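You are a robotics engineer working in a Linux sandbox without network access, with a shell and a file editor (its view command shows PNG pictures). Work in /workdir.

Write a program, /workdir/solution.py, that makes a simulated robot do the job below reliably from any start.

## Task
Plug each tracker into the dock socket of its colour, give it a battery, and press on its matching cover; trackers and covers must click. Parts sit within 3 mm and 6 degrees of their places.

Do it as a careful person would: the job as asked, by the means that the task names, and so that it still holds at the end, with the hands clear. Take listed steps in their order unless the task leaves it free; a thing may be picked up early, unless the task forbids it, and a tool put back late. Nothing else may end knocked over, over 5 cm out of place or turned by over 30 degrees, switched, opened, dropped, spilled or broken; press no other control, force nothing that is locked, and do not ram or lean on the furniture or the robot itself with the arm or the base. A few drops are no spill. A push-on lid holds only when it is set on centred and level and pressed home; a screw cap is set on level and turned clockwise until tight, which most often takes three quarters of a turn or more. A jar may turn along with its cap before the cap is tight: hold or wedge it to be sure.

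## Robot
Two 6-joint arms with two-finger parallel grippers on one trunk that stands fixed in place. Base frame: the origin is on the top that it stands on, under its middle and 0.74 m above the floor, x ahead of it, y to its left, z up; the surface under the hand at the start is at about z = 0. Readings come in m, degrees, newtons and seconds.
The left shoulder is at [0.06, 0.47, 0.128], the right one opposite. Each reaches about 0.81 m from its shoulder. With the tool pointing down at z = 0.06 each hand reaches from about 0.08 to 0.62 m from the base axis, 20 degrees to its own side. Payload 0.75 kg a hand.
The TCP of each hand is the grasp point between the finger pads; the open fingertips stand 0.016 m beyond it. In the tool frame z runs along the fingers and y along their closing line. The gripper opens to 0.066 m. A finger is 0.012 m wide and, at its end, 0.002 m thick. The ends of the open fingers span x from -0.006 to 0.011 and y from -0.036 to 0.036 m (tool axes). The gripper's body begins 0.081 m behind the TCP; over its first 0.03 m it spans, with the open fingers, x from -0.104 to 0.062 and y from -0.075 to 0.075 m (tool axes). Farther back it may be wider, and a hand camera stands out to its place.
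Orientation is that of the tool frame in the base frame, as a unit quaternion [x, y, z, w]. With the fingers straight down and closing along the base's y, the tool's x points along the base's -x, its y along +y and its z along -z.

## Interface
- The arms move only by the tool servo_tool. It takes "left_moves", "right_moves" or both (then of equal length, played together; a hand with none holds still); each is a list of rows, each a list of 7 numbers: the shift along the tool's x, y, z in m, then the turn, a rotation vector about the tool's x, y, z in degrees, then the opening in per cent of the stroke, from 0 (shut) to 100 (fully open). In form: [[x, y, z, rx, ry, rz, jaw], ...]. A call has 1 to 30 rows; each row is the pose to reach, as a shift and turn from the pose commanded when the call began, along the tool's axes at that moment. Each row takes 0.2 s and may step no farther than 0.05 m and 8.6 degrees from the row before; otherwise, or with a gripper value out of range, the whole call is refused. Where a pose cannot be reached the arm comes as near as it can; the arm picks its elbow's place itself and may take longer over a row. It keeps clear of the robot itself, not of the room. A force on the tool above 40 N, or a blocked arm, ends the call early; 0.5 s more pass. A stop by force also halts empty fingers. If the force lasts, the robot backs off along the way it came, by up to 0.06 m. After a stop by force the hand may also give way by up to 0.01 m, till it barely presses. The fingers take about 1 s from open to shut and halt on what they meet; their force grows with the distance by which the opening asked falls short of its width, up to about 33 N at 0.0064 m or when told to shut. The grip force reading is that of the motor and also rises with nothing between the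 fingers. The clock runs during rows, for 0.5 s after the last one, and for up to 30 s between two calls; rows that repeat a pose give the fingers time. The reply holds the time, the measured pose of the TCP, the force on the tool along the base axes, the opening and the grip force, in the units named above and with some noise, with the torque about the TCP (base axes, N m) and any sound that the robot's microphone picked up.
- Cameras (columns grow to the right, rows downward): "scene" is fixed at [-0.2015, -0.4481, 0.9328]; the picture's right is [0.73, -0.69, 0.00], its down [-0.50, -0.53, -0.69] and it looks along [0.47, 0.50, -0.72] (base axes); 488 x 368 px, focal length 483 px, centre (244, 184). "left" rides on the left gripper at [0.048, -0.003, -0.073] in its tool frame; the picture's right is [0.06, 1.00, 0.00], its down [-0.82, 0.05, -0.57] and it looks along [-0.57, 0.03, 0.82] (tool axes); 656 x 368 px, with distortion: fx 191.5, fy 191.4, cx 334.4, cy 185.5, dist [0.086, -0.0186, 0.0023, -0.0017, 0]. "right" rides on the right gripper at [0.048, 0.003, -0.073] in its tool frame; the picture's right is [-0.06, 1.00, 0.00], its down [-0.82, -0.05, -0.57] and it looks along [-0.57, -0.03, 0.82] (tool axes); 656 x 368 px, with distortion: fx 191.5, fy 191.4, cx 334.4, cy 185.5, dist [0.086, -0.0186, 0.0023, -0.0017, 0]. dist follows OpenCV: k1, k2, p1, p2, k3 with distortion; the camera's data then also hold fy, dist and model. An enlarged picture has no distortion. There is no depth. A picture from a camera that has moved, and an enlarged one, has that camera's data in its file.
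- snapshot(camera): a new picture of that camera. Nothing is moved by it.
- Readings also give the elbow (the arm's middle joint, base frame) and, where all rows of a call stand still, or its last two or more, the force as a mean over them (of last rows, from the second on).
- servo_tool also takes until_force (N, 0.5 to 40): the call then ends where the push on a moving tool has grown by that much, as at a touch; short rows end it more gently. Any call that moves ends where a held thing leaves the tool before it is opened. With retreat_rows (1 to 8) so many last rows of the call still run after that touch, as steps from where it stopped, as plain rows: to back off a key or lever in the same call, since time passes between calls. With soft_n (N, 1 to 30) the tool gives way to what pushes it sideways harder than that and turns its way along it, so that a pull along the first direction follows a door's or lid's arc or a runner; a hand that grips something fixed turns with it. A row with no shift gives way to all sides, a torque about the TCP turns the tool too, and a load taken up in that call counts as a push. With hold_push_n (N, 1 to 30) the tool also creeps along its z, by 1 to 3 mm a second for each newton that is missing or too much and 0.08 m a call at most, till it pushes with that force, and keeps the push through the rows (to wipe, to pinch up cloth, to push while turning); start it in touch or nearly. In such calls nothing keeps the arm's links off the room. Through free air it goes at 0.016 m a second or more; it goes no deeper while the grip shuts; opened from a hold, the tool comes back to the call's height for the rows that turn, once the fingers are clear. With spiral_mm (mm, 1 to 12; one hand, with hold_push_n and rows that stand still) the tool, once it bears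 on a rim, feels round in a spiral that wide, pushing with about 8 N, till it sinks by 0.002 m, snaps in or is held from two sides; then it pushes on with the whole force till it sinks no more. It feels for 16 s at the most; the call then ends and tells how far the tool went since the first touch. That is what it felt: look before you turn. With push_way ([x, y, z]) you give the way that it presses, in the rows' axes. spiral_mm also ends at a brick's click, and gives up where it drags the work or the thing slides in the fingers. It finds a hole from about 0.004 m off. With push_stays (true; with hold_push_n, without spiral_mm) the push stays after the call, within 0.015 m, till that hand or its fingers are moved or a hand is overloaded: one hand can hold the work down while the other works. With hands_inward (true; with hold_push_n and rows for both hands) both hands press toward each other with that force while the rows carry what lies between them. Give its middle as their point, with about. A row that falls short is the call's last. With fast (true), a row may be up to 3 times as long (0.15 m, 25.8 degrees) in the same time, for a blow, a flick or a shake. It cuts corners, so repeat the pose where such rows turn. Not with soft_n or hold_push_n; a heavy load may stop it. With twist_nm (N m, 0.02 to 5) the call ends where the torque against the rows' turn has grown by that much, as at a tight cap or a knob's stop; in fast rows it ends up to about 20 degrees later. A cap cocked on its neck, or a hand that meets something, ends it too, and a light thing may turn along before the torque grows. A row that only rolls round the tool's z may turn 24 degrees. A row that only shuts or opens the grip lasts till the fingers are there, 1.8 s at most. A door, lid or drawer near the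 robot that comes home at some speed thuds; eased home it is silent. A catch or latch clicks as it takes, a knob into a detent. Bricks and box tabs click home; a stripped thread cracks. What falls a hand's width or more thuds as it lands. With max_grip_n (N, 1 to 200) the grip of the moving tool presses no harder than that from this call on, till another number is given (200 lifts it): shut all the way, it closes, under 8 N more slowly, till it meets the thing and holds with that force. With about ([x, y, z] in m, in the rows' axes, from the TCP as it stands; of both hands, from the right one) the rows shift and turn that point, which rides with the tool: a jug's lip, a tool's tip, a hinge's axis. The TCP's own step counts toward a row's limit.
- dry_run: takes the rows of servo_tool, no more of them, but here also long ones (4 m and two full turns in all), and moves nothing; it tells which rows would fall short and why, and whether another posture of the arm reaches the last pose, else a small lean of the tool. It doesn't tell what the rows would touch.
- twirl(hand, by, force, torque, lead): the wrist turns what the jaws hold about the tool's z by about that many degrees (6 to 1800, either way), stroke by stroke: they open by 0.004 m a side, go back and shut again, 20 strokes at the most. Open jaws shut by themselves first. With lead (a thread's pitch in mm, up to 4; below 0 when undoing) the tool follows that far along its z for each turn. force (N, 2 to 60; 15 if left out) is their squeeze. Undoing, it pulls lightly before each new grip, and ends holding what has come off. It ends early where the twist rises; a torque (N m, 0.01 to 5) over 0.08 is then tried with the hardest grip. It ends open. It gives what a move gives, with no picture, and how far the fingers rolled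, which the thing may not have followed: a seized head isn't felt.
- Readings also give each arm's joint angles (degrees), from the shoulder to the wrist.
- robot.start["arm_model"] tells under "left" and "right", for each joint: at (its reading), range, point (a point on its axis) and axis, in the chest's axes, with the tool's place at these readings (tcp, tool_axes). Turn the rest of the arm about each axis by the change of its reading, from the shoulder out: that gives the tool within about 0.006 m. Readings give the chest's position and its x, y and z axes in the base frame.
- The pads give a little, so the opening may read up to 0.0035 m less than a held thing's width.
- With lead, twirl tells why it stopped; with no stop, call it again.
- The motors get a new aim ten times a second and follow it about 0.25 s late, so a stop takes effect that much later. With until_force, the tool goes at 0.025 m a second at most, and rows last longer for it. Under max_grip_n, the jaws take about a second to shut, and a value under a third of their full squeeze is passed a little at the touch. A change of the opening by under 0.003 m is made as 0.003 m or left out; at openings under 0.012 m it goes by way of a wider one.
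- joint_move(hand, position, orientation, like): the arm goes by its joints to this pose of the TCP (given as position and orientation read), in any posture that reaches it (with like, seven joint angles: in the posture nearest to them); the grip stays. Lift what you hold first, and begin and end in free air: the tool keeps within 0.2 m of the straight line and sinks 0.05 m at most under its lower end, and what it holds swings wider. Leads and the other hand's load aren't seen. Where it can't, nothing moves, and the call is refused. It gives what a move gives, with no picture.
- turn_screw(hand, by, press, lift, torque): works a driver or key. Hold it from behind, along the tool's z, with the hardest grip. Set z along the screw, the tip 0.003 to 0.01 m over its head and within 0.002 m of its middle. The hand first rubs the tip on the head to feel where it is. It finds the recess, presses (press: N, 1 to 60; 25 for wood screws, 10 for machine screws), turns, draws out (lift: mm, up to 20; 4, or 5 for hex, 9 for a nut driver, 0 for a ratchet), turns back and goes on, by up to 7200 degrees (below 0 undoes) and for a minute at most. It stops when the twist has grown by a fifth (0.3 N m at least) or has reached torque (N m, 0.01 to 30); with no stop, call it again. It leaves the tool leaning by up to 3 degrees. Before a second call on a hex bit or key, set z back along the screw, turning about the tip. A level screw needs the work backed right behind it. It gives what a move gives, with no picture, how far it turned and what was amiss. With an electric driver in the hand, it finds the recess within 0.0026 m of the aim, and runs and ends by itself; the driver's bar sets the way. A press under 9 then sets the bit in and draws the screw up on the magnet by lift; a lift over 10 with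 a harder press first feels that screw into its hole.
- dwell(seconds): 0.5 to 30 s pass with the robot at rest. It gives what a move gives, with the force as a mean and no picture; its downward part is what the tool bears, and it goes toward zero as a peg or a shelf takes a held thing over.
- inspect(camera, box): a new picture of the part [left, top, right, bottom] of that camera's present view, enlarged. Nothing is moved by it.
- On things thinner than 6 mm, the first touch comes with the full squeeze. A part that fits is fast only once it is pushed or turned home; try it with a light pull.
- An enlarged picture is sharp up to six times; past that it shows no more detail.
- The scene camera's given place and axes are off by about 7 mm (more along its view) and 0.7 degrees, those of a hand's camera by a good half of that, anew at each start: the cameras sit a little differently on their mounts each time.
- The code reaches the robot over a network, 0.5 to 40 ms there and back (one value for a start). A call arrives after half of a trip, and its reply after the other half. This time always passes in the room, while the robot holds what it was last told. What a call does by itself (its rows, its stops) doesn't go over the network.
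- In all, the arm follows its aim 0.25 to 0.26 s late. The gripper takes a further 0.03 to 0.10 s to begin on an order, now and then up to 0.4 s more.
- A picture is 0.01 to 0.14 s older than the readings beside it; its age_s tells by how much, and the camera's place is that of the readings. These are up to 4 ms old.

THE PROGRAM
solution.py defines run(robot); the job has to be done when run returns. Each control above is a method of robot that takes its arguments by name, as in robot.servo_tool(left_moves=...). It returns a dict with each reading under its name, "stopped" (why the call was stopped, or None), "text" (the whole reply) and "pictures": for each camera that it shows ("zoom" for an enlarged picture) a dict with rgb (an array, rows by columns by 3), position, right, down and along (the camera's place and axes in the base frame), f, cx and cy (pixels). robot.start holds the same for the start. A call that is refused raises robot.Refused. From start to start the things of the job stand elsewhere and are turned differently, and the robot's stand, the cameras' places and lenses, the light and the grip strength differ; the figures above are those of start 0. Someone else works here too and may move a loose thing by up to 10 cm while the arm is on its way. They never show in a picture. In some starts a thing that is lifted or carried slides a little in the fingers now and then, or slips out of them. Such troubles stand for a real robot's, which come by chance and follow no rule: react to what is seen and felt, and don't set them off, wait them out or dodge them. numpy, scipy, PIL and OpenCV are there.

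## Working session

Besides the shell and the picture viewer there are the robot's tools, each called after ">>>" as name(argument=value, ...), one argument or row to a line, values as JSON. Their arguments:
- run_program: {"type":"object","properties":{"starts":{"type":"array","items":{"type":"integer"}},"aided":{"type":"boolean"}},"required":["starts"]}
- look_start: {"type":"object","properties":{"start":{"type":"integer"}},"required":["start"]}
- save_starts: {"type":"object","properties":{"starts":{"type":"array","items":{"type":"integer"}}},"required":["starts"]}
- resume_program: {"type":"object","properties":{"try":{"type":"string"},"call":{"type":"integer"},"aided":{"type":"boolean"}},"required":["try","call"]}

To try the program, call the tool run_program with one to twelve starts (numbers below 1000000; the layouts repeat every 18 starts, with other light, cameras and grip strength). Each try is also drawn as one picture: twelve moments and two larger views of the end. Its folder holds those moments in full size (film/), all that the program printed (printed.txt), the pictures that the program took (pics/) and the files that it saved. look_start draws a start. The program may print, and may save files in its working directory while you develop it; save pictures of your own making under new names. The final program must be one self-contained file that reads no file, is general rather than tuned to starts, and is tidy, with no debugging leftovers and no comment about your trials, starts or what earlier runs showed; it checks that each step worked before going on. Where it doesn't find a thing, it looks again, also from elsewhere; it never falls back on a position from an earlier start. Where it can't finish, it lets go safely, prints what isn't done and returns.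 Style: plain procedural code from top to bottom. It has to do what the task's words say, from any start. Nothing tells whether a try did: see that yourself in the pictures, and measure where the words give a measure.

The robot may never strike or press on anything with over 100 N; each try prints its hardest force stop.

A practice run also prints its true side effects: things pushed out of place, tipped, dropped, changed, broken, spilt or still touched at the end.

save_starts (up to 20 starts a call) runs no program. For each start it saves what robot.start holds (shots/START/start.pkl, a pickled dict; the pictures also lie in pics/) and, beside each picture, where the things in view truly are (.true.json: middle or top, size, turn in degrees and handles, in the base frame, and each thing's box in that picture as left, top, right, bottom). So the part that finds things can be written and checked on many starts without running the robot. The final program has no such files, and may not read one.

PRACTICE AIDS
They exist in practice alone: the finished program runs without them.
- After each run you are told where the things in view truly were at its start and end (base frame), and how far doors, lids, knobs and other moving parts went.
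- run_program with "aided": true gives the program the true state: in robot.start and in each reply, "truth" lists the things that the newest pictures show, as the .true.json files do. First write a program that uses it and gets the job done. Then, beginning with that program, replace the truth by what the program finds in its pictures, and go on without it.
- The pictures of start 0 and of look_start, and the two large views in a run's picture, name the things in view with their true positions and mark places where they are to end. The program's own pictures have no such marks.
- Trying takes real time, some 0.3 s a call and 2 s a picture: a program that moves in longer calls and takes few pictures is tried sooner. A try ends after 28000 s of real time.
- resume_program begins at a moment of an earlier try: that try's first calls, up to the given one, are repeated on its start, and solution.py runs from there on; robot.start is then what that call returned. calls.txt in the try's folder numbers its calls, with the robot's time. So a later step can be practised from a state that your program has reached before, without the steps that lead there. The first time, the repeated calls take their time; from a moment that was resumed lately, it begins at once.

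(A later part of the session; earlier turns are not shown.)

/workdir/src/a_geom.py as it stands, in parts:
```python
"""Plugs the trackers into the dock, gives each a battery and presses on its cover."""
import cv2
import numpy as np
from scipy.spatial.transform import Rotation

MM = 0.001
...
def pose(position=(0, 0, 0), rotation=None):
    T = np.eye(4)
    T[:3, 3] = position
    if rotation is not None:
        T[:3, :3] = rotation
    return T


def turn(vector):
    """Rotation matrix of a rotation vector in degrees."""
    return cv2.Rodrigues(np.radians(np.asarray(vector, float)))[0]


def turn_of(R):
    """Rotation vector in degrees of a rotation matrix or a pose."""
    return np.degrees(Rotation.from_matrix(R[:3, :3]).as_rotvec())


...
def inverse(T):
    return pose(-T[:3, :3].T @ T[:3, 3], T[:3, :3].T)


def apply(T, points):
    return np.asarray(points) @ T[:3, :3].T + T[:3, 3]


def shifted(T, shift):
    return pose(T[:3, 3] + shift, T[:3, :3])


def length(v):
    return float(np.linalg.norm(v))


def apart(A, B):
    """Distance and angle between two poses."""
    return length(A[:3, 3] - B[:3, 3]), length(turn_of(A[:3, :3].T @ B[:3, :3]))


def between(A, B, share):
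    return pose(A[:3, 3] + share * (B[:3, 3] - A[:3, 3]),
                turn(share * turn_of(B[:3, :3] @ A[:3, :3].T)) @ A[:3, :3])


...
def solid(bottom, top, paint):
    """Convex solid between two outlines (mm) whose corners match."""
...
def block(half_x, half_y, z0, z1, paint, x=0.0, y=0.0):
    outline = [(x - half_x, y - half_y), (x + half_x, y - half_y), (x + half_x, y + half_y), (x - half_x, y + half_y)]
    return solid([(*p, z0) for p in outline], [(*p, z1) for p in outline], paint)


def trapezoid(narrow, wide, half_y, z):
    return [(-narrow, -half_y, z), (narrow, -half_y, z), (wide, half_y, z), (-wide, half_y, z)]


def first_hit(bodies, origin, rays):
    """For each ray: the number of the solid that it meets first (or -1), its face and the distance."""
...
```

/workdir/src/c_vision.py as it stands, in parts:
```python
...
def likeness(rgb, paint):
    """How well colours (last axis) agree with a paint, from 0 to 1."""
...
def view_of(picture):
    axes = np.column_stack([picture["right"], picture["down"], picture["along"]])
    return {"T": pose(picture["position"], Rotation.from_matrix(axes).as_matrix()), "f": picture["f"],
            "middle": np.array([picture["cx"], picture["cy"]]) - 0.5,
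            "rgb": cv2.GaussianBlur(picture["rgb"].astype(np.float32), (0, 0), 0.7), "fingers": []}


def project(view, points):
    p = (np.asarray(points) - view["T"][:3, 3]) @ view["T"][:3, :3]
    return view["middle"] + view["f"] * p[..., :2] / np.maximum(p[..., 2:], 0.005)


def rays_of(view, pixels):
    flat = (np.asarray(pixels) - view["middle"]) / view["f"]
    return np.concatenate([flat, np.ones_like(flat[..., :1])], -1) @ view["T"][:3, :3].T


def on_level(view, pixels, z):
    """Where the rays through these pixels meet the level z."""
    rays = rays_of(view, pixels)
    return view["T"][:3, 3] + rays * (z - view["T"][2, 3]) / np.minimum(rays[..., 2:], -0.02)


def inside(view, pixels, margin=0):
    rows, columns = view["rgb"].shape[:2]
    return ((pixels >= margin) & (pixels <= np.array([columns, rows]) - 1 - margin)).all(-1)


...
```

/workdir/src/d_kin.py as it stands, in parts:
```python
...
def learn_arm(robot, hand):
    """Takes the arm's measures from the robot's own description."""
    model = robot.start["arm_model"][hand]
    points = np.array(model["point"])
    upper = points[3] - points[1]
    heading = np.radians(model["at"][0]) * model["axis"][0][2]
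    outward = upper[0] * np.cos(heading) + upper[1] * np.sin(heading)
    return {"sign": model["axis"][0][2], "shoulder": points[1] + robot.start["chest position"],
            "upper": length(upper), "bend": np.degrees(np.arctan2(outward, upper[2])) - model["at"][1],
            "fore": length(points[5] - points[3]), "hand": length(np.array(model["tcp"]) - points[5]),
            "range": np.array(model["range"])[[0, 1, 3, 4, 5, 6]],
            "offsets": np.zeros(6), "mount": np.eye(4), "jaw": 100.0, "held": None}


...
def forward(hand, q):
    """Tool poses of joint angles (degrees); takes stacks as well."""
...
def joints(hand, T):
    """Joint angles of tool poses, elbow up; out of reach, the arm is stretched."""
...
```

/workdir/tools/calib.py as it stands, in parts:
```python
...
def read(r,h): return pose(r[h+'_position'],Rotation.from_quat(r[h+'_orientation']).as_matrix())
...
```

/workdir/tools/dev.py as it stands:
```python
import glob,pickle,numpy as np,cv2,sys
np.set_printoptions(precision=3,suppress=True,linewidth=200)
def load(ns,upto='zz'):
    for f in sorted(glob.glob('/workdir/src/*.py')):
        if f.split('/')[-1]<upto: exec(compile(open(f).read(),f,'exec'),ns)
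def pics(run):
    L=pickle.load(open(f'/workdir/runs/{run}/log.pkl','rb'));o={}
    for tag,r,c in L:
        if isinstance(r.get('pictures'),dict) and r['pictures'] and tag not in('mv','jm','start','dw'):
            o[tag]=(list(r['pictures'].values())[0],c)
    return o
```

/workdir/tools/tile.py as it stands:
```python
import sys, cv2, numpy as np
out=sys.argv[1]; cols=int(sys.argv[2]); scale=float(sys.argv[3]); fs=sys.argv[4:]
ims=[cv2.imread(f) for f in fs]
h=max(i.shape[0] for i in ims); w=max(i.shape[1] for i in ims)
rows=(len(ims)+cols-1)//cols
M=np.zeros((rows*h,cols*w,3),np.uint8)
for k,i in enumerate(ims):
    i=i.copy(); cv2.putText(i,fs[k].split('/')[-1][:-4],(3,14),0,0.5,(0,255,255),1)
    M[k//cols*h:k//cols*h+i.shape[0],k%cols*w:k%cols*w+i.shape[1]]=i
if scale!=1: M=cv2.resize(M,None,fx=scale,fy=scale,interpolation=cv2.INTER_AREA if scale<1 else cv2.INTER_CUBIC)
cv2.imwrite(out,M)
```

```bash
cd /workdir; python3 tools/tile.py view/a.png 3 0.8 runs/005_start0/d0.png runs/005_start0/d9.png runs/005_start0/d15.png $(ls runs/007_start0/[tucb]*.png | sed -n '1p;4p;7p;10p;13p;16p'); ls runs/007_start0; grep -l -i leaflet shots/*/pics/*.true.json | wc -l; python3 - <<'E'
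import json,glob
for s in range(18):
    for f in glob.glob(f'/workdir/shots/{s}/pics/*.true.json'):
        for t in json.load(open(f))['things']:
            if 'tracker' not in t['name'] and 'battery' not in t['name']: print(s,f[-18:],t)
E
```

```text
b0.png
b1.png
bs0.png
bs1.png
c0.png
c1.png
calls.txt
cs0.png
cs1.png
film
film.png
log.pkl
pics
printed.txt
s0.png
s1.png
solution.py
t0.png
t1.png
t2.png
t3.png
t4.png
ts0.png
ts1.png
ts2.png
ts3.png
ts4.png
u0.png
u1.png
us0.png
us1.png
51
1 00_scene.true.json {'name': 'leaflet', 'centre': [0.596, -0.131, 0.133], 'size': [0.42, 0.193, 0.265], 'yaw': -86.0, 'tilt': 0, 'foot_top_z': [0.0, 0.265], 'box': [267, 50, 431, 218]}
1 00_right.true.json {'name': 'leaflet', 'centre': [0.596, -0.131, 0.133], 'size': [0.42, 0.193, 0.265], 'yaw': -86.0, 'tilt': 0, 'foot_top_z': [0.0, 0.265], 'box': [209, 186, 510, 380]}
1 000_left.true.json {'name': 'leaflet', 'centre': [0.596, -0.131, 0.133], 'size': [0.42, 0.193, 0.265], 'yaw': -86.0, 'tilt': 0, 'foot_top_z': [0.0, 0.265], 'box': [54, 186, 324, 383]}
2 00_scene.true.json {'name': 'leaflet', 'centre': [0.586, -0.102, 0.133], 'size': [0.42, 0.193, 0.265], 'yaw': -100.0, 'tilt': 0, 'foot_top_z': [0.0, 0.265], 'box': [334, 86, 488, 327]}
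2 00_right.true.json {'name': 'leaflet', 'centre': [0.586, -0.102, 0.133], 'size': [0.42, 0.193, 0.265], 'yaw': -100.0, 'tilt': 0, 'foot_top_z': [0.0, 0.265], 'box': [419, 139, 674, 344]}
2 000_left.true.json {'name': 'leaflet', 'centre': [0.586, -0.102, 0.133], 'size': [0.42, 0.193, 0.265], 'yaw': -100.0, 'tilt': 0, 'foot_top_z': [0.0, 0.265], 'box': [2, 210, 193, 344]}
3 00_scene.true.json {'name': 'leaflet', 'centre': [0.581, 0.01, 0.133], 'size': [0.42, 0.193, 0.265], 'yaw': -91.0, 'tilt': 0, 'foot_top_z': [0.0, 0.265], 'box': [225, 5, 407, 140]}
3 00_right.true.json {'name': 'leaflet', 'centre': [0.581, 0.01, 0.133], 'size': [0.42, 0.193, 0.265], 'yaw': -91.0, 'tilt': 0, 'foot_top_z': [0.0, 0.265], 'box': [242, 175, 643, 380]}
3 000_left.true.json {'name': 'leaflet', 'centre': [0.581, 0.01, 0.133], 'size': [0.42, 0.193, 0.265], 'yaw': -91.0, 'tilt': 0, 'foot_top_z': [0.0, 0.265], 'box': [66, 186, 341, 383]}
4 00_scene.true.json {'name': 'leaflet', 'centre': [0.604, 0.037, 0.133], 'size': [0.42, 0.193, 0.265], 'yaw': -86.0, 'tilt': 0, 'foot_top_z': [0.0, 0.265], 'box': [241, 32, 473, 202]}
4 00_right.true.json {'name': 'leaflet', 'centre': [0.604, 0.037, 0.133], 'size': [0.42, 0.193, 0.265], 'yaw': -86.0, 'tilt': 0, 'foot_top_z': [0.0, 0.265], 'box': [253, 195, 575, 382]}
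4 000_left.true.json {'name': 'leaflet', 'centre': [0.604, 0.037, 0.133], 'size': [0.42, 0.193, 0.265], 'yaw': -86.0, 'tilt': 0, 'foot_top_z': [0.0, 0.265], 'box': [1, 181, 337, 381]}
5 00_scene.true.json {'name': 'leaflet', 'centre': [0.63, 0.042, 0.133], 'size': [0.42, 0.193, 0.265], 'yaw': -89.0, 'tilt': 0, 'foot_top_z': [0.0, 0.265], 'box': [88, 80, 208, 210]}
5 00_right.true.json {'name': 'leaflet', 'centre': [0.63, 0.042, 0.133], 'size': [0.42, 0.193, 0.265], 'yaw': -89.0, 'tilt': 0, 'foot_top_z': [0.0, 0.265], 'box': [308, 195, 614, 382]}
5 000_left.true.json {'name': 'leaflet', 'centre': [0.63, 0.042, 0.133], 'size': [0.42, 0.193, 0.265], 'yaw': -89.0, 'tilt': 0, 'foot_top_z': [0.0, 0.265], 'box': [146, 197, 413, 381]}
6 00_scene.true.json {'name': 'leaflet', 'centre': [0.569, 0.023, 0.133], 'size': [0.42, 0.193, 0.265], 'yaw': -91.0, 'tilt': 0, 'foot_top_z': [0.0, 0.265], 'box': [58, 23, 244, 176]}
6 00_right.true.json {'name': 'leaflet', 'centre': [0.569, 0.023, 0.133], 'size': [0.42, 0.193, 0.265], 'yaw': -91.0, 'tilt': 0, 'foot_top_z': [0.0, 0.265], 'box': [293, 177, 619, 381]}
6 000_left.true.json {'name': 'leaflet', 'centre': [0.569, 0.023, 0.133], 'size': [0.42, 0.193, 0.265], 'yaw': -91.0, 'tilt': 0, 'foot_top_z': [0.0, 0.265], 'box': [108, 171, 434, 383]}
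7 00_scene.true.json {'name': 'leaflet', 'centre': [0.553, -0.037, 0.133], 'size': [0.42, 0.193, 0.265], 'yaw': -90.0, 'tilt': 0, 'foot_top_z': [0.0, 0.265], 'box': [243, 109, 369, 245]}
7 00_right.true.json {'name': 'leaflet', 'centre': [0.553, -0.037, 0.133], 'size': [0.42, 0.193, 0.265], 'yaw': -90.0, 'tilt': 0, 'foot_top_z': [0.0, 0.265], 'box': [237, 172, 503, 370]}
7 000_left.true.json {'name': 'leaflet', 'centre': [0.553, -0.037, 0.133], 'size': [0.42, 0.193, 0.265], 'yaw': -90.0, 'tilt': 0, 'foot_top_z': [0.0, 0.265], 'box': [-11, 139, 315, 379]}
8 00_scene.true.json {'name': 'leaflet', 'centre': [0.577, 0.134, 0.133], 'size': [0.42, 0.193, 0.265], 'yaw': -90.0, 'tilt': 0, 'foot_top_z': [0.0, 0.265], 'box': [216, 39, 359, 186]}
8 00_right.true.json {'name': 'leaflet', 'centre': [0.577, 0.134, 0.133], 'size': [0.42, 0.193, 0.265], 'yaw': -90.0, 'tilt': 0, 'foot_top_z': [0.0, 0.265], 'box': [339, 170, 610, 382]}
8 000_left.true.json {'name': 'leaflet', 'centre': [0.577, 0.134, 0.133], 'size': [0.42, 0.193, 0.265], 'yaw': -90.0, 'tilt': 0, 'foot_top_z': [0.0, 0.265], 'box': [110, 153, 367, 380]}
9 00_scene.true.json {'name': 'leaflet', 'centre': [0.526, -0.065, 0.133], 'size': [0.42, 0.193, 0.265], 'yaw': -90.0, 'tilt': 0, 'foot_top_z': [0.0, 0.265], 'box': [263, 103, 386, 229]}
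9 00_right.true.json {'name': 'leaflet', 'centre': [0.526, -0.065, 0.133], 'size': [0.42, 0.193, 0.265], 'yaw': -90.0, 'tilt': 0, 'foot_top_z': [0.0, 0.265], 'box': [146, 175, 484, 381]}
9 000_left.true.json {'name': 'leaflet', 'centre': [0.526, -0.065, 0.133], 'size': [0.42, 0.193, 0.265], 'yaw': -90.0, 'tilt': 0, 'foot_top_z': [0.0, 0.265], 'box': [-9, 76, 264, 330]}
10 00_scene.true.json {'name': 'leaflet', 'centre': [0.614, -0.041, 0.133], 'size': [0.42, 0.193, 0.265], 'yaw': -90.0, 'tilt': 0, 'foot_top_z': [0.0, 0.265], 'box': [309, 54, 452, 232]}
10 00_right.true.json {'name': 'leaflet', 'centre': [0.614, -0.041, 0.133], 'size': [0.42, 0.193, 0.265], 'yaw': -90.0, 'tilt': 0, 'foot_top_z': [0.0, 0.265], 'box': [250, 201, 533, 381]}
10 000_left.true.json {'name': 'leaflet', 'centre': [0.614, -0.041, 0.133], 'size': [0.42, 0.193, 0.265], 'yaw': -90.0, 'tilt': 0, 'foot_top_z': [0.0, 0.265], 'box': [72, 186, 358, 383]}
11 00_scene.true.json {'name': 'leaflet', 'centre': [0.579, -0.038, 0.133], 'size': [0.42, 0.193, 0.265], 'yaw': -89.0, 'tilt': 0, 'foot_top_z': [0.0, 0.265], 'box': [128, 89, 245, 211]}
11 00_right.true.json {'name': 'leaflet', 'centre': [0.579, -0.038, 0.133], 'size': [0.42, 0.193, 0.265], 'yaw': -89.0, 'tilt': 0, 'foot_top_z': [0.0, 0.265], 'box': [237, 181, 572, 382]}
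11 000_left.true.json {'name': 'leaflet', 'centre': [0.579, -0.038, 0.133], 'size': [0.42, 0.193, 0.265], 'yaw': -89.0, 'tilt': 0, 'foot_top_z': [0.0, 0.265], 'box': [45, 162, 334, 359]}
12 00_scene.true.json {'name': 'leaflet', 'centre': [0.581, -0.008, 0.133], 'size': [0.42, 0.193, 0.265], 'yaw': -89.0, 'tilt': 0, 'foot_top_z': [0.0, 0.265], 'box': [109, 65, 251, 198]}
12 00_right.true.json {'name': 'leaflet', 'centre': [0.581, -0.008, 0.133], 'size': [0.42, 0.193, 0.265], 'yaw': -89.0, 'tilt': 0, 'foot_top_z': [0.0, 0.265], 'box': [227, 200, 524, 380]}
12 000_left.true.json {'name': 'leaflet', 'centre': [0.581, -0.008, 0.133], 'size': [0.42, 0.193, 0.265], 'yaw': -89.0, 'tilt': 0, 'foot_top_z': [0.0, 0.265], 'box': [29, 165, 311, 382]}
13 00_scene.true.json {'name': 'leaflet', 'centre': [0.574, 0.05, 0.133], 'size': [0.42, 0.193, 0.265], 'yaw': -90.0, 'tilt': 0, 'foot_top_z': [0.0, 0.265], 'box': [124, 96, 224, 241]}
13 00_right.true.json {'name': 'leaflet', 'centre': [0.574, 0.05, 0.133], 'size': [0.42, 0.193, 0.265], 'yaw': -90.0, 'tilt': 0, 'foot_top_z': [0.0, 0.265], 'box': [332, 186, 664, 378]}
13 000_left.true.json {'name': 'leaflet', 'centre': [0.574, 0.05, 0.133], 'size': [0.42, 0.193, 0.265], 'yaw': -90.0, 'tilt': 0, 'foot_top_z': [0.0, 0.265], 'box': [60, 179, 406, 383]}
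14 00_scene.true.json {'name': 'leaflet', 'centre': [0.574, -0.05, 0.133], 'size': [0.42, 0.193, 0.265], 'yaw': -90.0, 'tilt': 0, 'foot_top_z': [0.0, 0.265], 'box': [248, 59, 415, 235]}
14 00_right.true.json {'name': 'leaflet', 'centre': [0.574, -0.05, 0.133], 'size': [0.42, 0.193, 0.265], 'yaw': -90.0, 'tilt': 0, 'foot_top_z': [0.0, 0.265], 'box': [209, 186, 552, 381]}
14 000_left.true.json {'name': 'leaflet', 'centre': [0.574, -0.05, 0.133], 'size': [0.42, 0.193, 0.265], 'yaw': -90.0, 'tilt': 0, 'foot_top_z': [0.0, 0.265], 'box': [-10, 122, 313, 379]}
15 00_scene.true.json {'name': 'leaflet', 'centre': [0.611, -0.083, 0.133], 'size': [0.42, 0.193, 0.265], 'yaw': -90.0, 'tilt': 0, 'foot_top_z': [0.0, 0.265], 'box': [292, 81, 399, 221]}
15 00_right.true.json {'name': 'leaflet', 'centre': [0.611, -0.083, 0.133], 'size': [0.42, 0.193, 0.265], 'yaw': -90.0, 'tilt': 0, 'foot_top_z': [0.0, 0.265], 'box': [208, 196, 502, 380]}
15 000_left.true.json {'name': 'leaflet', 'centre': [0.611, -0.083, 0.133], 'size': [0.42, 0.193, 0.265], 'yaw': -90.0, 'tilt': 0, 'foot_top_z': [0.0, 0.265], 'box': [-11, 161, 265, 379]}
16 00_scene.true.json {'name': 'leaflet', 'centre': [0.574, -0.05, 0.133], 'size': [0.42, 0.193, 0.265], 'yaw': -90.0, 'tilt': 0, 'foot_top_z': [0.0, 0.265], 'box': [260, 112, 373, 239]}
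16 00_right.true.json {'name': 'leaflet', 'centre': [0.574, -0.05, 0.133], 'size': [0.42, 0.193, 0.265], 'yaw': -90.0, 'tilt': 0, 'foot_top_z': [0.0, 0.265], 'box': [177, 176, 521, 380]}
16 000_left.true.json {'name': 'leaflet', 'centre': [0.574, -0.05, 0.133], 'size': [0.42, 0.193, 0.265], 'yaw': -90.0, 'tilt': 0, 'foot_top_z': [0.0, 0.265], 'box': [45, 173, 322, 383]}
17 00_scene.true.json {'name': 'leaflet', 'centre': [0.526, 0.018, 0.133], 'size': [0.42, 0.193, 0.265], 'yaw': -81.0, 'tilt': 0, 'foot_top_z': [0.0, 0.265], 'box': [98, 35, 252, 204]}
17 00_right.true.json {'name': 'leaflet', 'centre': [0.526, 0.018, 0.133], 'size': [0.42, 0.193, 0.265], 'yaw': -81.0, 'tilt': 0, 'foot_top_z': [0.0, 0.265], 'box': [258, 150, 552, 381]}
17 000_left.true.json {'name': 'leaflet', 'centre': [0.526, 0.018, 0.133], 'size': [0.42, 0.193, 0.265], 'yaw': -81.0, 'tilt': 0, 'foot_top_z': [0.0, 0.265], 'box': [121, 143, 386, 363]}
```

View /workdir/view/a.png

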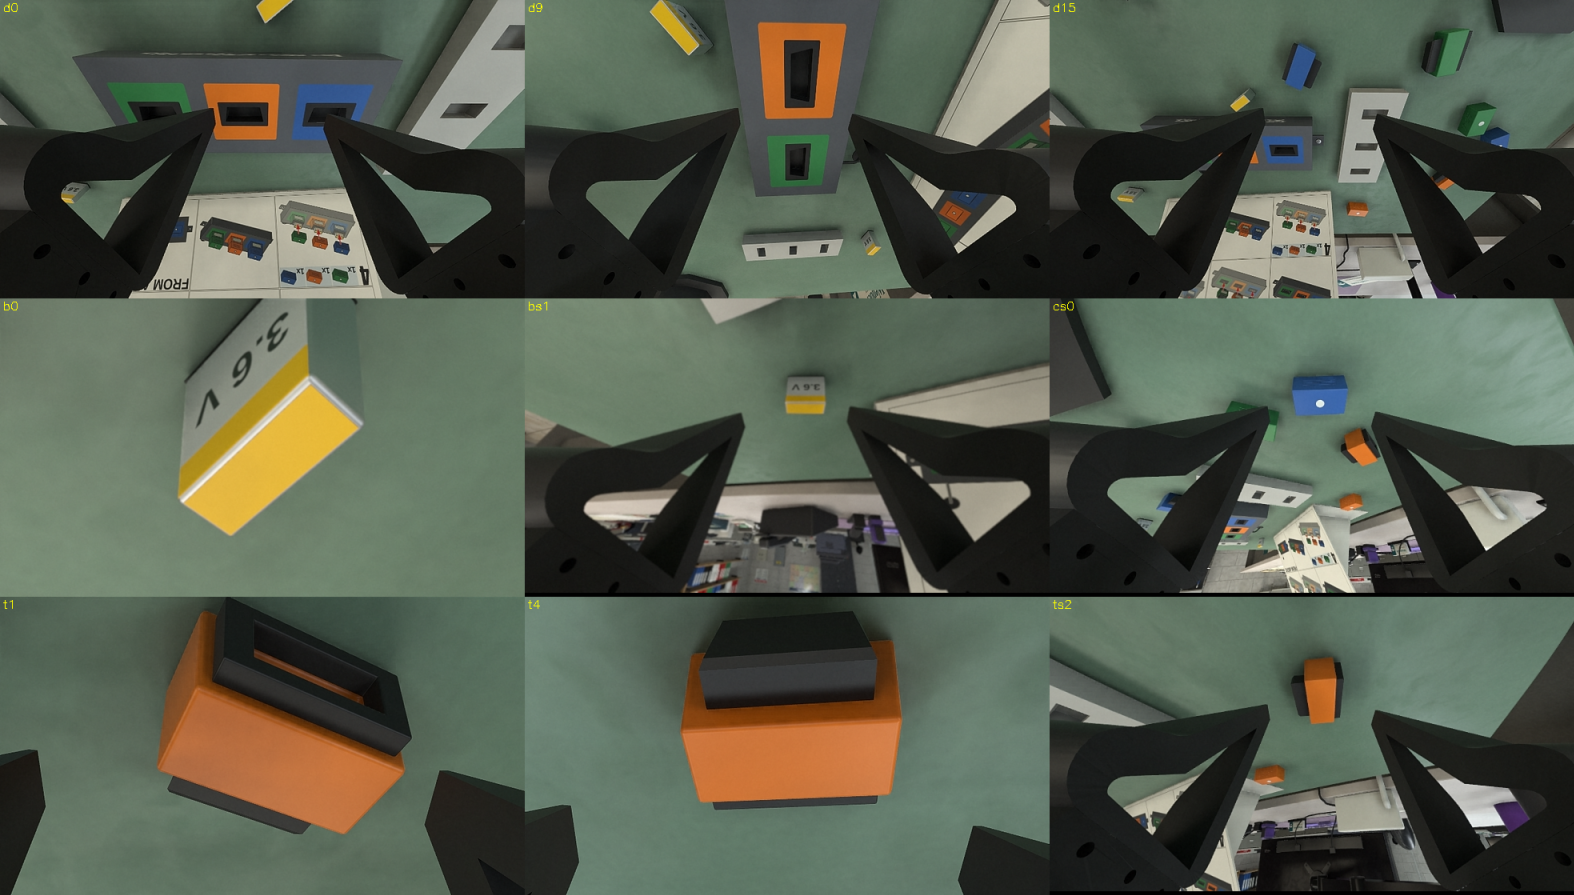

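```bash
cd /workdir; cat > src/b_model.py <<'E'


# ---------------------------------------------------------------- the things

COLOURS = ("blue", "orange", "green")
HANDS = ("left", "right")
DOCK_TOP = 0.035
SOCKET_PITCH = 0.085
SEAT_HEIGHT = {"tracker": 0.0, "battery": 0.014, "cover": 0.024}

ARMS = {}
WORLD = {"dock": None, "sockets": {}, "parts": [], "props": [], "scene": np.eye(4)}


def part_solids(kind, colour):
    """A part in its own frame: x along it, z up when it is fitted, the origin under its body."""
    if kind == "tracker":
        return [block(24.8, 13.8, 0.2, 23.8, colour), block(22, 11, 23.8, 30, "dark"),
                solid(trapezoid(15.5, 19.1, 7.5, -10), trapezoid(15.5, 19.1, 7.5, 0.2), "dark"),
                solid(trapezoid(14.3, 17.3, 6.2, -12), trapezoid(15.5, 19.1, 7.5, -10), "dark")]
    if kind == "cover":
        return [block(24.8, 13.75, 0.2, 24.8, colour)]
    return [block(14.8, 5.8, 0, 32, "light"), block(14.3, 5.2, 32, 32.05, "yellow"), block(14.5, 5.85, 24, 31.3, "yellow")]


def dock_solids(sockets):
    """The dock with its origin on the middle of its top, x along it and y away from the robot."""
    solids = [block(134.6, 49.7, -DOCK_TOP / MM, 0, "plain")]
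    for colour, x in sockets.items():
        solids += [block(33.9, 30.2, 0, 0.05, colour, x / MM), block(24.4, 13, 0, 0.15, "dark", x / MM)]
    return solids


def finger_solids(width, paint="hidden", margin=0.0):
    """Both fingers in the tool frame."""
    solids = []
    for side in (1, -1):
        def section(x0, x1, y0, y1, z):
            y0, y1 = (side * (width / MM / 2 + y) for y in (y0 - margin, y1 + margin))
            return [(x0 - margin, y0, z), (x1 + margin, y0, z), (x1 + margin, y1, z), (x0 - margin, y1, z)]
        solids.append(solid(section(-1.7, 8.3, -0.1, 1.5, 16 + margin), section(-20.5, 18.9, 5.2, 24.4, -36), paint))
        solids.append(solid(section(-20.7, 26.3, 5.2, 50, -36), section(-28.7, 29.3, 8, 50, -70), "hidden"))
    return solids
E
cat > src/e_arm.py <<'E'


# ---------------------------------------------------------------- moving and looking

def note(reply):
    """Keeps the readings of a reply."""
    for hand, arm in ARMS.items():
        arm["read"] = pose(reply[hand + "_position"], Rotation.from_quat(reply[hand + "_orientation"]).as_matrix())
        arm["width"], arm["force"] = reply[hand + "_width"], np.array(reply[hand + "_force"])
    return reply


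def true_joints(hand):
    return joints(hand, ARMS[hand]["read"]) + ARMS[hand]["offsets"]


def tool(hand):
    """Where the tool really is."""
    return forward(hand, true_joints(hand))


def rows_to(hand, poses):
    arm = ARMS[hand]
    steps = [inverse(arm["aim"]) @ T for T in poses]
    return [[float(x) for x in (*D[:3, 3], *turn_of(D), arm["jaw"])] for D in steps]


def play(robot, hand, poses, **options):
    """Sends commanded poses, one a row; ends at the first stop."""
    arm = ARMS[hand]
    for first in range(0, len(poses), 20):
        some = poses[first:first + 20]
        reply = note(robot.servo_tool(**{hand + "_moves": rows_to(hand, some)}, **options))
        arm["aim"] = arm["read"] if reply["stopped"] else some[-1]
        if reply["stopped"]:
            break
    return reply


def joint_path(hand, a, b, stride=0.04):
    """Joint angles from a to b, close enough together to be rows."""
    dense = forward(hand, np.linspace(a, b, 21))
    way = np.linalg.norm(np.diff(dense[:, :3, 3], axis=0), axis=1).max() * 20
    roll = np.degrees(Rotation.from_matrix(np.swapaxes(dense[:-1, :3, :3], 1, 2) @ dense[1:, :3, :3]).magnitude()).max() * 20
    return np.linspace(a, b, 1 + int(np.ceil(max(way / stride, roll / 8.0, 1))))[1:]


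def straight_path(A, B, stride):
    way, roll = apart(A, B)
    count = int(np.ceil(max(way / stride, roll / 8.0, 1)))
    return [between(A, B, k / count) for k in range(1, count + 1)]


def command(robot, hand, path, **options):
    """Follows true joint angles; each joint is asked for as much more as it lags in its direction."""
    arm = ARMS[hand]
    asked, before = joints(hand, arm["aim"]), true_joints(hand)
    start, poses = before, [arm["aim"]]
    for q in path:
        moves = np.abs(q - before) > DEAD_BAND
        asked = np.where(moves, q - arm["offsets"] - np.where(q > before, arm["lag"][0], arm["lag"][1]), asked)
        before = np.where(moves, q, before)
        poses += straight_path(poses[-1], forward(hand, asked), 0.049)
    reply = play(robot, hand, poses[1:], **options)
    if not reply["stopped"]:
        lag, moved = joints(hand, arm["read"]) - asked, true_joints(hand) - start
        last = path[-1] - (path[-2] if len(path) > 1 else start)
        for k, sign in enumerate((1, -1)):
            shown = (sign * last > DEAD_BAND) & ((sign * moved > 0.15) | (sign * (lag - arm["lag"][k]) < 0))
            arm["lag"][k] += np.where(shown, 0.6 * np.clip(lag - arm["lag"][k], -1.5, 1.5), 0)
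    return reply


def glide(robot, hand, goal, stride=0.02, **options):
    """Moves the tool in a straight line."""
    return command(robot, hand, joints(hand, np.array(straight_path(tool(hand), goal, stride))), **options)


def grip(robot, hand, width, **options):
    arm = ARMS[hand]
    arm["jaw"] = float(np.clip(100 * width / 0.066, 0, 100))
    return play(robot, hand, [arm["aim"]] * 2, **options)


def look(robot, hand, box=(0, 0, 656, 368)):
    """An undistorted picture of a hand's camera, with the true place of the camera and the tool."""
    arm = ARMS[hand]
    view = view_of(robot.inspect(camera=hand, box=[int(x) for x in box])["pictures"]["zoom"])
    view["joints"] = joints(hand, view["T"] @ inverse(arm["camera"]))
    view["tool"] = forward(hand, view["joints"] + arm["offsets"])
    view["T"] = view["tool"] @ arm["mount"]
    view["fingers"] = [(view["tool"], finger_solids(arm["width"], margin=0.8))]
    return view


DEAD_BAND = np.array([0.04, 0.08, 0.06, 0.1, 0.1, 0.2])
E
python3 - <<'E'
import re
p='/workdir/src/d_kin.py';s=open(p).read()
s=s.replace('''            "offsets": np.zeros(6), "mount": np.eye(4), "jaw": 100.0, "held": None}''','''            "camera": camera, "mount": camera, "offsets": np.zeros(6), "aim": read, "jaw": 100.0, "held": None,
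            "lag": np.array([[-0.1, 0.2, 0.1, -0.2, -0.3, -0.2], [0.2, 2.4, 0.7, 0.3, 0.45, 0.2]])}''')
s=s.replace('''    return {"sign"''','''    read = pose(robot.start[hand + "_position"], Rotation.from_quat(robot.start[hand + "_orientation"]).as_matrix())
    camera = inverse(read) @ view_of(robot.start["pictures"][hand])["T"]
    return {"sign"''')
open(p,'w').write(s)
E
python3 - <<'E'
exec(open('/workdir/tools/dev.py').read());load(globals())
import json
class R: pass
for s in range(18):
    r=R();r.start=pickle.load(open(f'/workdir/shots/{s}/start.pkl','rb'))
    for h in HANDS:
        ARMS[h]=learn_arm(r,h)
    print(s,[np.round(r.start[h+'_joint angles']).tolist() for h in HANDS],[r.start[h+'_position'] for h in HANDS],ARMS['left']['camera'][:3,3],ARMS['left']['shoulder'],r.start['pictures']['left']['f'])
E
```

```text
0 [[-0.0, -10.0, 0.0, 83.0, -0.0, 108.0, -0.0], [0.0, -4.0, 0.0, 99.0, 0.0, 85.0, 0.0]] [[0.351, 0.4729, 0.3231], [0.3961, -0.4692, 0.2046]] [ 0.048 -0.003 -0.073] [0.06  0.47  0.128] 191.5
1 [[52.0, 15.0, 0.0, 71.0, 0.0, 94.0, 52.0], [51.0, 13.0, 0.0, 75.0, -0.0, 93.0, 51.0]] [[0.3297, 0.1298, 0.2214], [0.3244, -0.1426, 0.2218]] [ 0.048 -0.004 -0.073] [0.06  0.47  0.128] 191.5
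2 [[20.0, -21.0, 0.0, 104.0, 0.0, 98.0, 20.0], [0.0, -4.0, 0.0, 99.0, 0.0, 86.0, 0.0]] [[0.2878, 0.387, 0.2678], [0.396, -0.4692, 0.205]] [ 0.048 -0.002 -0.073] [0.06  0.47  0.128] 191.5
3 [[49.0, 1.0, 0.0, 78.0, 0.0, 101.0, 49.0], [55.0, 34.0, 0.0, 41.0, 0.0, 106.0, 55.0]] [[0.2948, 0.1969, 0.279], [0.3498, -0.0574, 0.2195]] [ 0.047 -0.003 -0.073] [0.06  0.47  0.128] 191.5
4 [[40.0, 4.0, 0.0, 86.0, 0.0, 90.0, 40.0], [55.0, 34.0, 0.0, 42.0, 0.0, 105.0, 55.0]] [[0.3508, 0.2281, 0.2223], [0.3489, -0.059, 0.2193]] [ 0.047 -0.003 -0.073] [0.06  0.47  0.128] 191.5
5 [[51.0, 10.0, 0.0, 78.0, 0.0, 92.0, 51.0], [53.0, 24.0, 0.0, 58.0, 0.0, 99.0, 53.0]] [[0.3199, 0.1521, 0.2214], [0.3415, -0.094, 0.2207]] [ 0.049 -0.003 -0.073] [0.06  0.47  0.128] 191.5
6 [[52.0, 21.0, 0.0, 58.0, 0.0, 102.0, 52.0], [52.0, 18.0, 0.0, 68.0, 0.0, 96.0, 52.0]] [[0.3369, 0.1117, 0.2492], [0.3334, -0.1206, 0.2217]] [ 0.048 -0.004 -0.073] [0.06  0.47  0.128] 191.5
7 [[41.0, 10.0, 0.0, 79.0, 0.0, 92.0, 41.0], [61.0, 23.0, 0.0, 50.0, 0.0, 109.0, 61.0]] [[0.3664, 0.2029, 0.2212], [0.2804, -0.0744, 0.2748]] [ 0.049 -0.003 -0.073] [0.06  0.47  0.128] 191.5
8 [[30.0, -3.0, 0.0, 87.0, 0.0, 97.0, 30.0], [54.0, 28.0, 0.0, 52.0, 0.0, 101.0, 54.0]] [[0.3566, 0.3, 0.2622], [0.3456, -0.0799, 0.2202]] [ 0.048 -0.003 -0.073] [0.06  0.47  0.128] 191.5
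9 [[32.0, -3.0, 0.0, 85.0, -0.0, 99.0, 32.0], [64.0, 46.0, 0.0, 19.0, 0.0, 116.0, 64.0]] [[0.3458, 0.2903, 0.2743], [0.2903, 0.0028, 0.2221]] [ 0.048 -0.003 -0.073] [0.06  0.47  0.128] 191.5
10 [[52.0, 17.0, 0.0, 62.0, 0.0, 102.0, 52.0], [51.0, 13.0, 0.0, 75.0, 0.0, 93.0, 51.0]] [[0.3312, 0.1266, 0.253], [0.3246, -0.1422, 0.2212]] [ 0.047 -0.003 -0.073] [0.06  0.47  0.128] 191.5
11 [[50.0, 10.0, 0.0, 64.0, -0.0, 106.0, 50.0], [52.0, 17.0, 0.0, 68.0, 0.0, 95.0, 52.0]] [[0.3152, 0.1633, 0.2932], [0.3324, -0.1227, 0.2215]] [ 0.048 -0.004 -0.073] [0.06  0.47  0.128] 191.5
12 [[39.0, 0.0, 0.0, 91.0, 0.0, 90.0, 39.0], [62.0, 27.0, 0.0, 53.0, 0.0, 101.0, 62.0]] [[0.3397, 0.245, 0.2223], [0.2865, -0.0432, 0.2202]] [ 0.047 -0.003 -0.073] [0.06  0.47  0.128] 191.5
13 [[51.0, 11.0, 0.0, 76.0, 0.0, 93.0, 51.0], [51.0, 12.0, 0.0, 76.0, 0.0, 93.0, 51.0]] [[0.322, 0.1479, 0.2218], [0.3232, -0.1454, 0.2215]] [ 0.047 -0.003 -0.073] [0.06  0.47  0.128] 191.5
14 [[42.0, 11.0, 0.0, 77.0, 0.0, 92.0, 42.0], [53.0, 23.0, 0.0, 60.0, -0.0, 98.0, 53.0]] [[0.3695, 0.1955, 0.2217], [0.3402, -0.0984, 0.2207]] [ 0.048 -0.003 -0.073] [0.06  0.47  0.128] 191.5
15 [[31.0, 5.0, 0.0, 85.0, 0.0, 91.0, 31.0], [53.0, 22.0, 0.0, 61.0, 0.0, 98.0, 53.0]] [[0.3879, 0.274, 0.2223], [0.3397, -0.1012, 0.2204]] [ 0.047 -0.003 -0.073] [0.06  0.47  0.128] 191.5
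16 [[50.0, 4.0, 0.0, 78.0, 0.0, 98.0, 50.0], [54.0, 29.0, 0.0, 50.0, 0.0, 102.0, 54.0]] [[0.3043, 0.1823, 0.2616], [0.3461, -0.075, 0.22]] [ 0.047 -0.003 -0.073] [0.06  0.47  0.128] 191.5
17 [[50.0, 7.0, 0.0, 72.0, 0.0, 102.0, 50.0], [61.0, 24.0, 0.0, 49.0, -0.0, 108.0, 61.0]] [[0.3103, 0.172, 0.2765], [0.2822, -0.0667, 0.2668]] [ 0.046 -0.004 -0.07 ] [0.06  0.47  0.128] 191.5
```

```bash
cd /workdir; cat > src/f_dock.py <<'E'


# ---------------------------------------------------------------- the dock and the calibration

def patches(view, paint, hidden=None):
    """Outlines of the patches of one paint in a picture."""
    mask = likeness(view["rgb"], paint) > 0.5
    if hidden is not None:
        mask &= ~hidden
    outlines = cv2.findContours(mask.astype(np.uint8), cv2.RETR_EXTERNAL, cv2.CHAIN_APPROX_NONE)[0]
    return [outline[:, 0] for outline in outlines if len(outline) > 12]


def find_dock(view):
    """Three coloured frames in a row give the dock's pose and the places of its sockets."""
    middles = []
    for colour in COLOURS:
        boxes = [cv2.minAreaRect(on_level(view, outline, DOCK_TOP)[:, :2].astype(np.float32))
                 for outline in patches(view, colour)]
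        middles.append([middle for middle, size, _ in boxes if 0.035 < min(size) and 0.05 < max(size) < 0.095])
    best, found = 0.02, None
    for three in itertools.product(*middles):
        three = np.array(three)
        centre = three.mean(0)
        axis = np.linalg.svd(three - centre)[2][0]
        axis *= np.sign(axis[0] * centre[1] - axis[1] * centre[0])
        places = (np.argsort(np.argsort(three @ axis)) - 1) * SOCKET_PITCH
        miss = length(centre + places[:, None] * axis - three)
        if miss < best:
            heading = np.degrees(np.arctan2(axis[1], axis[0]))
            best, found = miss, (pose([*centre, DOCK_TOP], turn([0, 0, heading])), dict(zip(COLOURS, places)))
    return found


def measure_mount(robot, hand):
    """Finds how the camera sits on the hand from where it sees the fingertips."""
    arm = ARMS[hand]
    view = look(robot, hand, (224, 100, 444, 224))
    view["fingers"] = []
    tries = [fit(view, view["tool"], finger_solids(arm["width"], "dark"), reach=0.006, slack=(0.005, 0.3),
                 start=view["tool"] @ pose([x, y, 0])) for x, y in ((0, 0), (0.005, 0), (-0.005, 0), (0, 0.004), (0, -0.004))]
    T, agree, count = max(tries, key=lambda t: t[1] * t[2])
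    return (inverse(T) @ view["T"], agree) if count > 60 else (arm["mount"], 0.0)


def sight_dock(view):
    """The corners of the frames and their pixels, where the dock can be fitted to this picture."""
    solids = dock_solids(WORLD["sockets"])
    starts = [WORLD["dock"]] + [found[0] for found in [find_dock(view)] if found]
    T, agree, count = max((fit(view, start, solids, reach=0.012, slack=(0.03, 6.0)) for start in starts),
                          key=lambda t: t[1] * t[2])
    if agree < 0.6 or count < 120:
        return None
    corners = np.vstack([s["corners"][4:] for s in solids[1::2]])
    pixels = project(view, apply(T, corners))
    free = inside(view, pixels) & (first_hit(view["fingers"], view["T"][:3, 3], rays_of(view, pixels))[0] < 0)
    return corners[free], pixels[free]


def calibrate(sightings, mounts):
    """Finds the joints' offsets and the cameras' mounts that put the dock in one place in all pictures."""
    def unpack(x):
        dock = pose(WORLD["dock"][:3, 3] + [x[0] * MM, x[1] * MM, 0], turn([0, 0, x[2]]) @ WORLD["dock"][:3, :3])
        parts = dict(zip(HANDS, x[3:].reshape(2, 12)))
        return dock, {hand: (p[:6], pose(p[6:9] * MM, turn(p[9:])) @ mounts[hand]) for hand, p in parts.items()}

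    def misses(x):
        dock, arms = unpack(x)
        out = [x / spread]
        for hand, view, corners, pixels in sightings:
            camera = forward(hand, view["joints"] + arms[hand][0]) @ arms[hand][1]
            out.append((project({**view, "T": camera}, apply(dock, corners)) - pixels).ravel() / 0.7)
        return np.concatenate(out)

    spread = np.array([20, 20, 5] + [3, 1, 1, 4, 4, 4, 0.6, 0.4, 0.8, 0.3, 0.3, 0.3] * 2, float)
    x = least_squares(misses, np.zeros(len(spread)), loss="soft_l1", max_nfev=25).x
    WORLD["dock"], arms = unpack(x)
    for hand in HANDS:
        ARMS[hand]["offsets"], ARMS[hand]["mount"] = arms[hand]
    return float(np.sqrt(np.mean(misses(x)[len(x):] ** 2)))


def aimed(point, distance, lean, towards, roll):
    """A tool pose that points at a place from a distance, leaning towards a compass direction."""
    R = turn([0, 0, towards]) @ turn([0, lean, 0]) @ turn([0, 0, roll - towards]) @ turn([0, 180, 0])
    return pose(np.asarray(point) - distance * R[:, 2], R)


def bearing(hand, point):
    """The compass direction from a place to the hand's shoulder."""
    way = ARMS[hand]["shoulder"] - point
    return float(np.degrees(np.arctan2(way[1], way[0])))


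def dock_views(hand):
    centre = WORLD["dock"][:3, 3]
    home = bearing(hand, centre)
    side = 1 if hand == "left" else -1
    return [aimed(centre, distance, lean, home + side * aside, 180 + home + roll)
            for distance, lean, aside, roll in ((0.19, 30, 10, 45 * side), (0.14, 18, 0, -40 * side), (0.14, 18, 10, -120 * side),
                                                (0.24, 45, 30, -30 * side), (0.24, 45, -5, 60 * side), (0.15, 20, 20, 135 * side))]
E
sed -i 's/^import cv2$/import itertools\n\nimport cv2/; s/^from scipy.spatial.transform import Rotation/from scipy.optimize import least_squares\nfrom scipy.spatial.transform import Rotation/' src/a_geom.py
cat > tools/build.py <<'E'
"""build.py [exp files...] : concatenates src (+ exp) to solution.py"""
import glob,sys
s=''.join(open(f).read() for f in sorted(glob.glob('/workdir/src/*.py')))
for f in sys.argv[1:]: s+='\n\n'+open(f).read()
open('/workdir/solution.py','w').write(s)
compile(s,'solution.py','exec');print(len(s.splitlines()),'lines')
E
cat > exp/dbg.py <<'E'
import pickle,time
np.set_printoptions(precision=2,suppress=True,linewidth=200)
VIEWS=[]
def keep(view,tag,**more):
    v=dict(view);v['rgb']=np.clip(view['rgb']+0.5,0,255).astype(np.uint8);v['tag']=tag;v.update(more);VIEWS.append(v)
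    cv2.imwrite(f'v{len(VIEWS):03d}_{tag}.png',v['rgb'][:,:,::-1])
def dump(): pickle.dump({'views':VIEWS,'ARMS':ARMS,'WORLD':WORLD},open('state.pkl','wb'))
def err(A,B): return np.concatenate([(A[:3,3]-B[:3,3])*1000,turn_of(A[:3,:3]@B[:3,:3].T)])
def go(robot,hand,T):
    return command(robot,hand,joint_path(hand,true_joints(hand),joints(hand,T)))
def park(hand): return aimed([0.28,ARMS[hand]['shoulder'][1],0.25],0,0,0,0)
def setup(robot):
    for h in HANDS: ARMS[h]=learn_arm(robot,h)
    note(robot.start)
    for h in HANDS: go(robot,h,park(h))
    mounts={}
    for h in HANDS:
        mounts[h],a=measure_mount(robot,h);print(h,'mount',err(mounts[h],ARMS[h]['camera']),a);ARMS[h]['mount']=mounts[h]
    v=view_of(robot.inspect(camera='scene',box=[0,0,488,368])['pictures']['zoom']);keep(v,'scene')
    WORLD['dock'],WORLD['sockets']=find_dock(v);print(WORLD)
    S=[]
    for h in HANDS:
        for T in dock_views(h):
            go(robot,h,T);v=look(robot,h);keep(v,'dock',hand=h);s=sight_dock(v)
            if s is None: print('no dock');continue
            S.append((h,v,*s));t=time.process_time();r=calibrate(S,mounts);print(h,joints(h,T),len(s[0]),round(r,2),ARMS[h]['offsets'],WORLD['dock'][:3,3]*1000,turn_of(WORLD['dock']),round(time.process_time()-t,1))
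        go(robot,h,park(h))
    for h in HANDS: print(h,ARMS[h]['offsets'],err(ARMS[h]['mount'],mounts[h]),ARMS[h]['lag'])
E
cat > exp/e1.py <<'E'
def run(robot):
    setup(robot)
    print(robot.dry_run(left_moves=[[0,0,0,0,0,0,100]])['text'])
    print(robot.dry_run(left_moves=[[-2.0,0,0,0,0,0,100]])['text'])
    dump()
E
python3 tools/build.py exp/dbg.py exp/e1.py
```

```text
622 lines
```

>>> run_program(
  starts=[0],
  aided=true,
)

```text
start 0: the program crashed; ended at 56 s after 33 calls; force stops 0; side effects: none; picture: runs/009_start0/film.png
truly, at the start (base frame, m): backup battery middle [0.123, -0.024, 0.016], turned 138.0 degrees; backup battery middle [0.249, 0.08, 0.016], turned -56.0 degrees; backup battery middle [0.483, -0.245, 0.016], turned -105.0 degrees; blue tracker middle [0.205, 0.171, 0.014], turned -24.0 degrees; blue tracker cover middle [0.332, 0.531, 0.013], turned 31.0 degrees; orange tracker middle [0.425, 0.485, 0.014], turned 156.0 degrees; orange tracker cover middle [0.556, 0.308, 0.013], turned 81.0 degrees; green tracker middle [0.186, 0.358, 0.014], turned -170.0 degrees; green tracker cover middle [0.283, 0.465, 0.013], turned 12.0 degrees; battery holder middle [0.335, -0.25, 0.01], turned -90.0 degrees; tracker holder middle [0.335, 0.285, 0.011], turned -90.0 degrees
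truly, at the end (base frame, m): backup battery middle [0.123, -0.024, 0.016], turned 138.0 degrees; backup battery middle [0.249, 0.08, 0.016], turned -56.0 degrees; backup battery middle [0.483, -0.245, 0.016], turned -105.0 degrees; blue tracker middle [0.205, 0.171, 0.014], turned -24.0 degrees; blue tracker cover middle [0.332, 0.531, 0.013], turned 31.0 degrees; orange tracker middle [0.425, 0.485, 0.014], turned 156.0 degrees; orange tracker cover middle [0.556, 0.308, 0.013], turned 81.0 degrees; green tracker middle [0.186, 0.358, 0.014], turned -170.0 degrees; green tracker cover middle [0.283, 0.465, 0.013], turned 12.0 degrees; tracker holder middle [0.335, 0.285, 0.011], turned -90.0 degrees; battery holder middle [0.335, -0.25, 0.01], turned -90.0 degrees
33.98  49.75  35.  ] [ -0.   -0.  -91.2] 0.1
left [  62.03    9.6    91.11   -4.38   61.76 -115.93] 12 10.86 [ 0.77  0.2  -0.63 -2.46 -2.03 -4.4 ] [342.6  51.6  35. ] [ -0.    -0.   -93.54] 0.2
left [ 92.68 -11.82 118.87 -47.29  59.22  23.51] 10 4.34 [ 0.77 -0.68  1.33 -3.32 -3.81 -3.95] [344.52  55.05  35.  ] [ -0.   -0.  -93.4] 0.2
left [ 51.59 -28.76 133.    16.94  32.64  41.46] 11 4.77 [ 0.57  0.54 -0.67 -3.18 -2.75 -3.72] [348.97  51.87  35.  ] [ -0.    -0.   -92.82] 0.2
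left [ 65.36   8.05  92.15  -9.75  62.03 144.16] 10 2.61 [ 0.43  0.36 -0.44 -3.25 -2.85 -3.61] [349.73  53.52  35.  ] [ -0.   -0.  -92.5] 0.2
right [65.8   9.97 87.83 -9.13 53.37 53.33] 12 15.76 [-0.04  0.18 -0.6  -2.72  3.69  3.46] [336.6   44.57  35.  ] [ -0.    -0.   -94.13] 0.4
right [ 61.04  28.    63.33   0.    70.68 -40.  ] 10 1.6 [-0.14 -0.19  0.08 -2.55  2.85  3.52] [335.87  44.06  35.  ] [ -0.    -0.   -94.17] 0.5
right [  63.15   28.46   62.57   -3.92   71.39 -117.21] 11 7.91 [-0.26 -1.13  1.3  -1.94  2.94  3.68] [329.39  39.54  35.  ] [ -0.    -0.   -94.42] 0.6
right [ 86.33   2.86 102.36 -45.23  54.95  15.66] 10 2.14 [-0.04 -1.37  1.95 -2.52  2.16  3.17] [330.55  39.9   35.  ] [ -0.    -0.   -93.62] 0.4
right [ 55.67 -10.65 117.71  15.08  29.27  44.4 ] 12 5.08 [-0.46 -0.38  0.3  -2.08  2.77  2.  ] [334.71  42.57  35.  ] [ -0.    -0.   -93.05] 0.4
right [ 65.85  26.63  64.51  -8.74  70.79 141.38] 10 1.49 [-0.43 -0.51  0.46 -2.11  2.71  1.85] [334.24  42.17  35.  ] [ -0.    -0.   -92.94] 0.4
left [ 2.59  0.68 -0.88 -3.29 -2.68 -1.95] [-1.29  0.09 -0.62  0.12  0.61  0.01] [[-0.1  -0.19 -0.1  -0.34 -0.37 -0.01]
 [ 0.46  0.73  0.64 -0.42  0.1   0.69]]
right [-0.43 -0.51  0.46 -2.11  2.71  1.85] [-0.86  0.08 -0.44 -0.07  0.57  0.01] [[ 0.14 -0.2  -0.31 -0.82 -0.08  0.39]
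 [ 0.52  0.89  1.   -0.65  0.22  0.43]]
every row is in reach
Traceback (most recent call last):
  File "solution.py", line 621, in run
    print(robot.dry_run(left_moves=[[-2.0,0,0,0,0,0,100]])['text'])
          ~~~~~~~~~~~~~^^^^^^^^^^^^^^^^^^^^^^^^^^^^^^^^^^^
Refused: -2.0 is not a number from -1.5 to 1.5
```

```bash
cd /workdir; python3 - <<'E'
p='/workdir/src/f_dock.py';s=open(p).read()
s=s.replace('''    x = least_squares(misses, np.zeros(len(spread)), loss="soft_l1", max_nfev=25).x
    WORLD["dock"], arms = unpack(x)''','''    result = least_squares(misses, np.zeros(len(spread)), loss="soft_l1", max_nfev=25)
    WORLD["dock"], arms = unpack(result.x)''').replace("misses(x)[len(x):]","result.fun[len(spread):]")
open(p,'w').write(s)
E
cat > exp/e1.py <<'E'
def run(robot):
    setup(robot)
    print(robot.dry_run(left_moves=[[1.0,0,0,0,0,0,100]])['text'])
    r=robot.snapshot(camera='scene');WORLD['truth']=r['truth']
    for t in r['truth']:
        if 'holder' in t['name']: continue
        h='left' if t['centre'][1]>-0.05 else 'right'
        go(robot,h,aimed([*t['centre'][:2],0.16],0,0,0,180+bearing(h,t['centre'])));glide(robot,h,shifted(tool(h),[0,0,-0.08]))
        keep(look(robot,h),'part',hand=h,truth=t);glide(robot,h,shifted(tool(h),[0,0,0.1]))
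    dump()
E
python3 tools/build.py exp/dbg.py exp/e1.py
```

```text
627 lines
```

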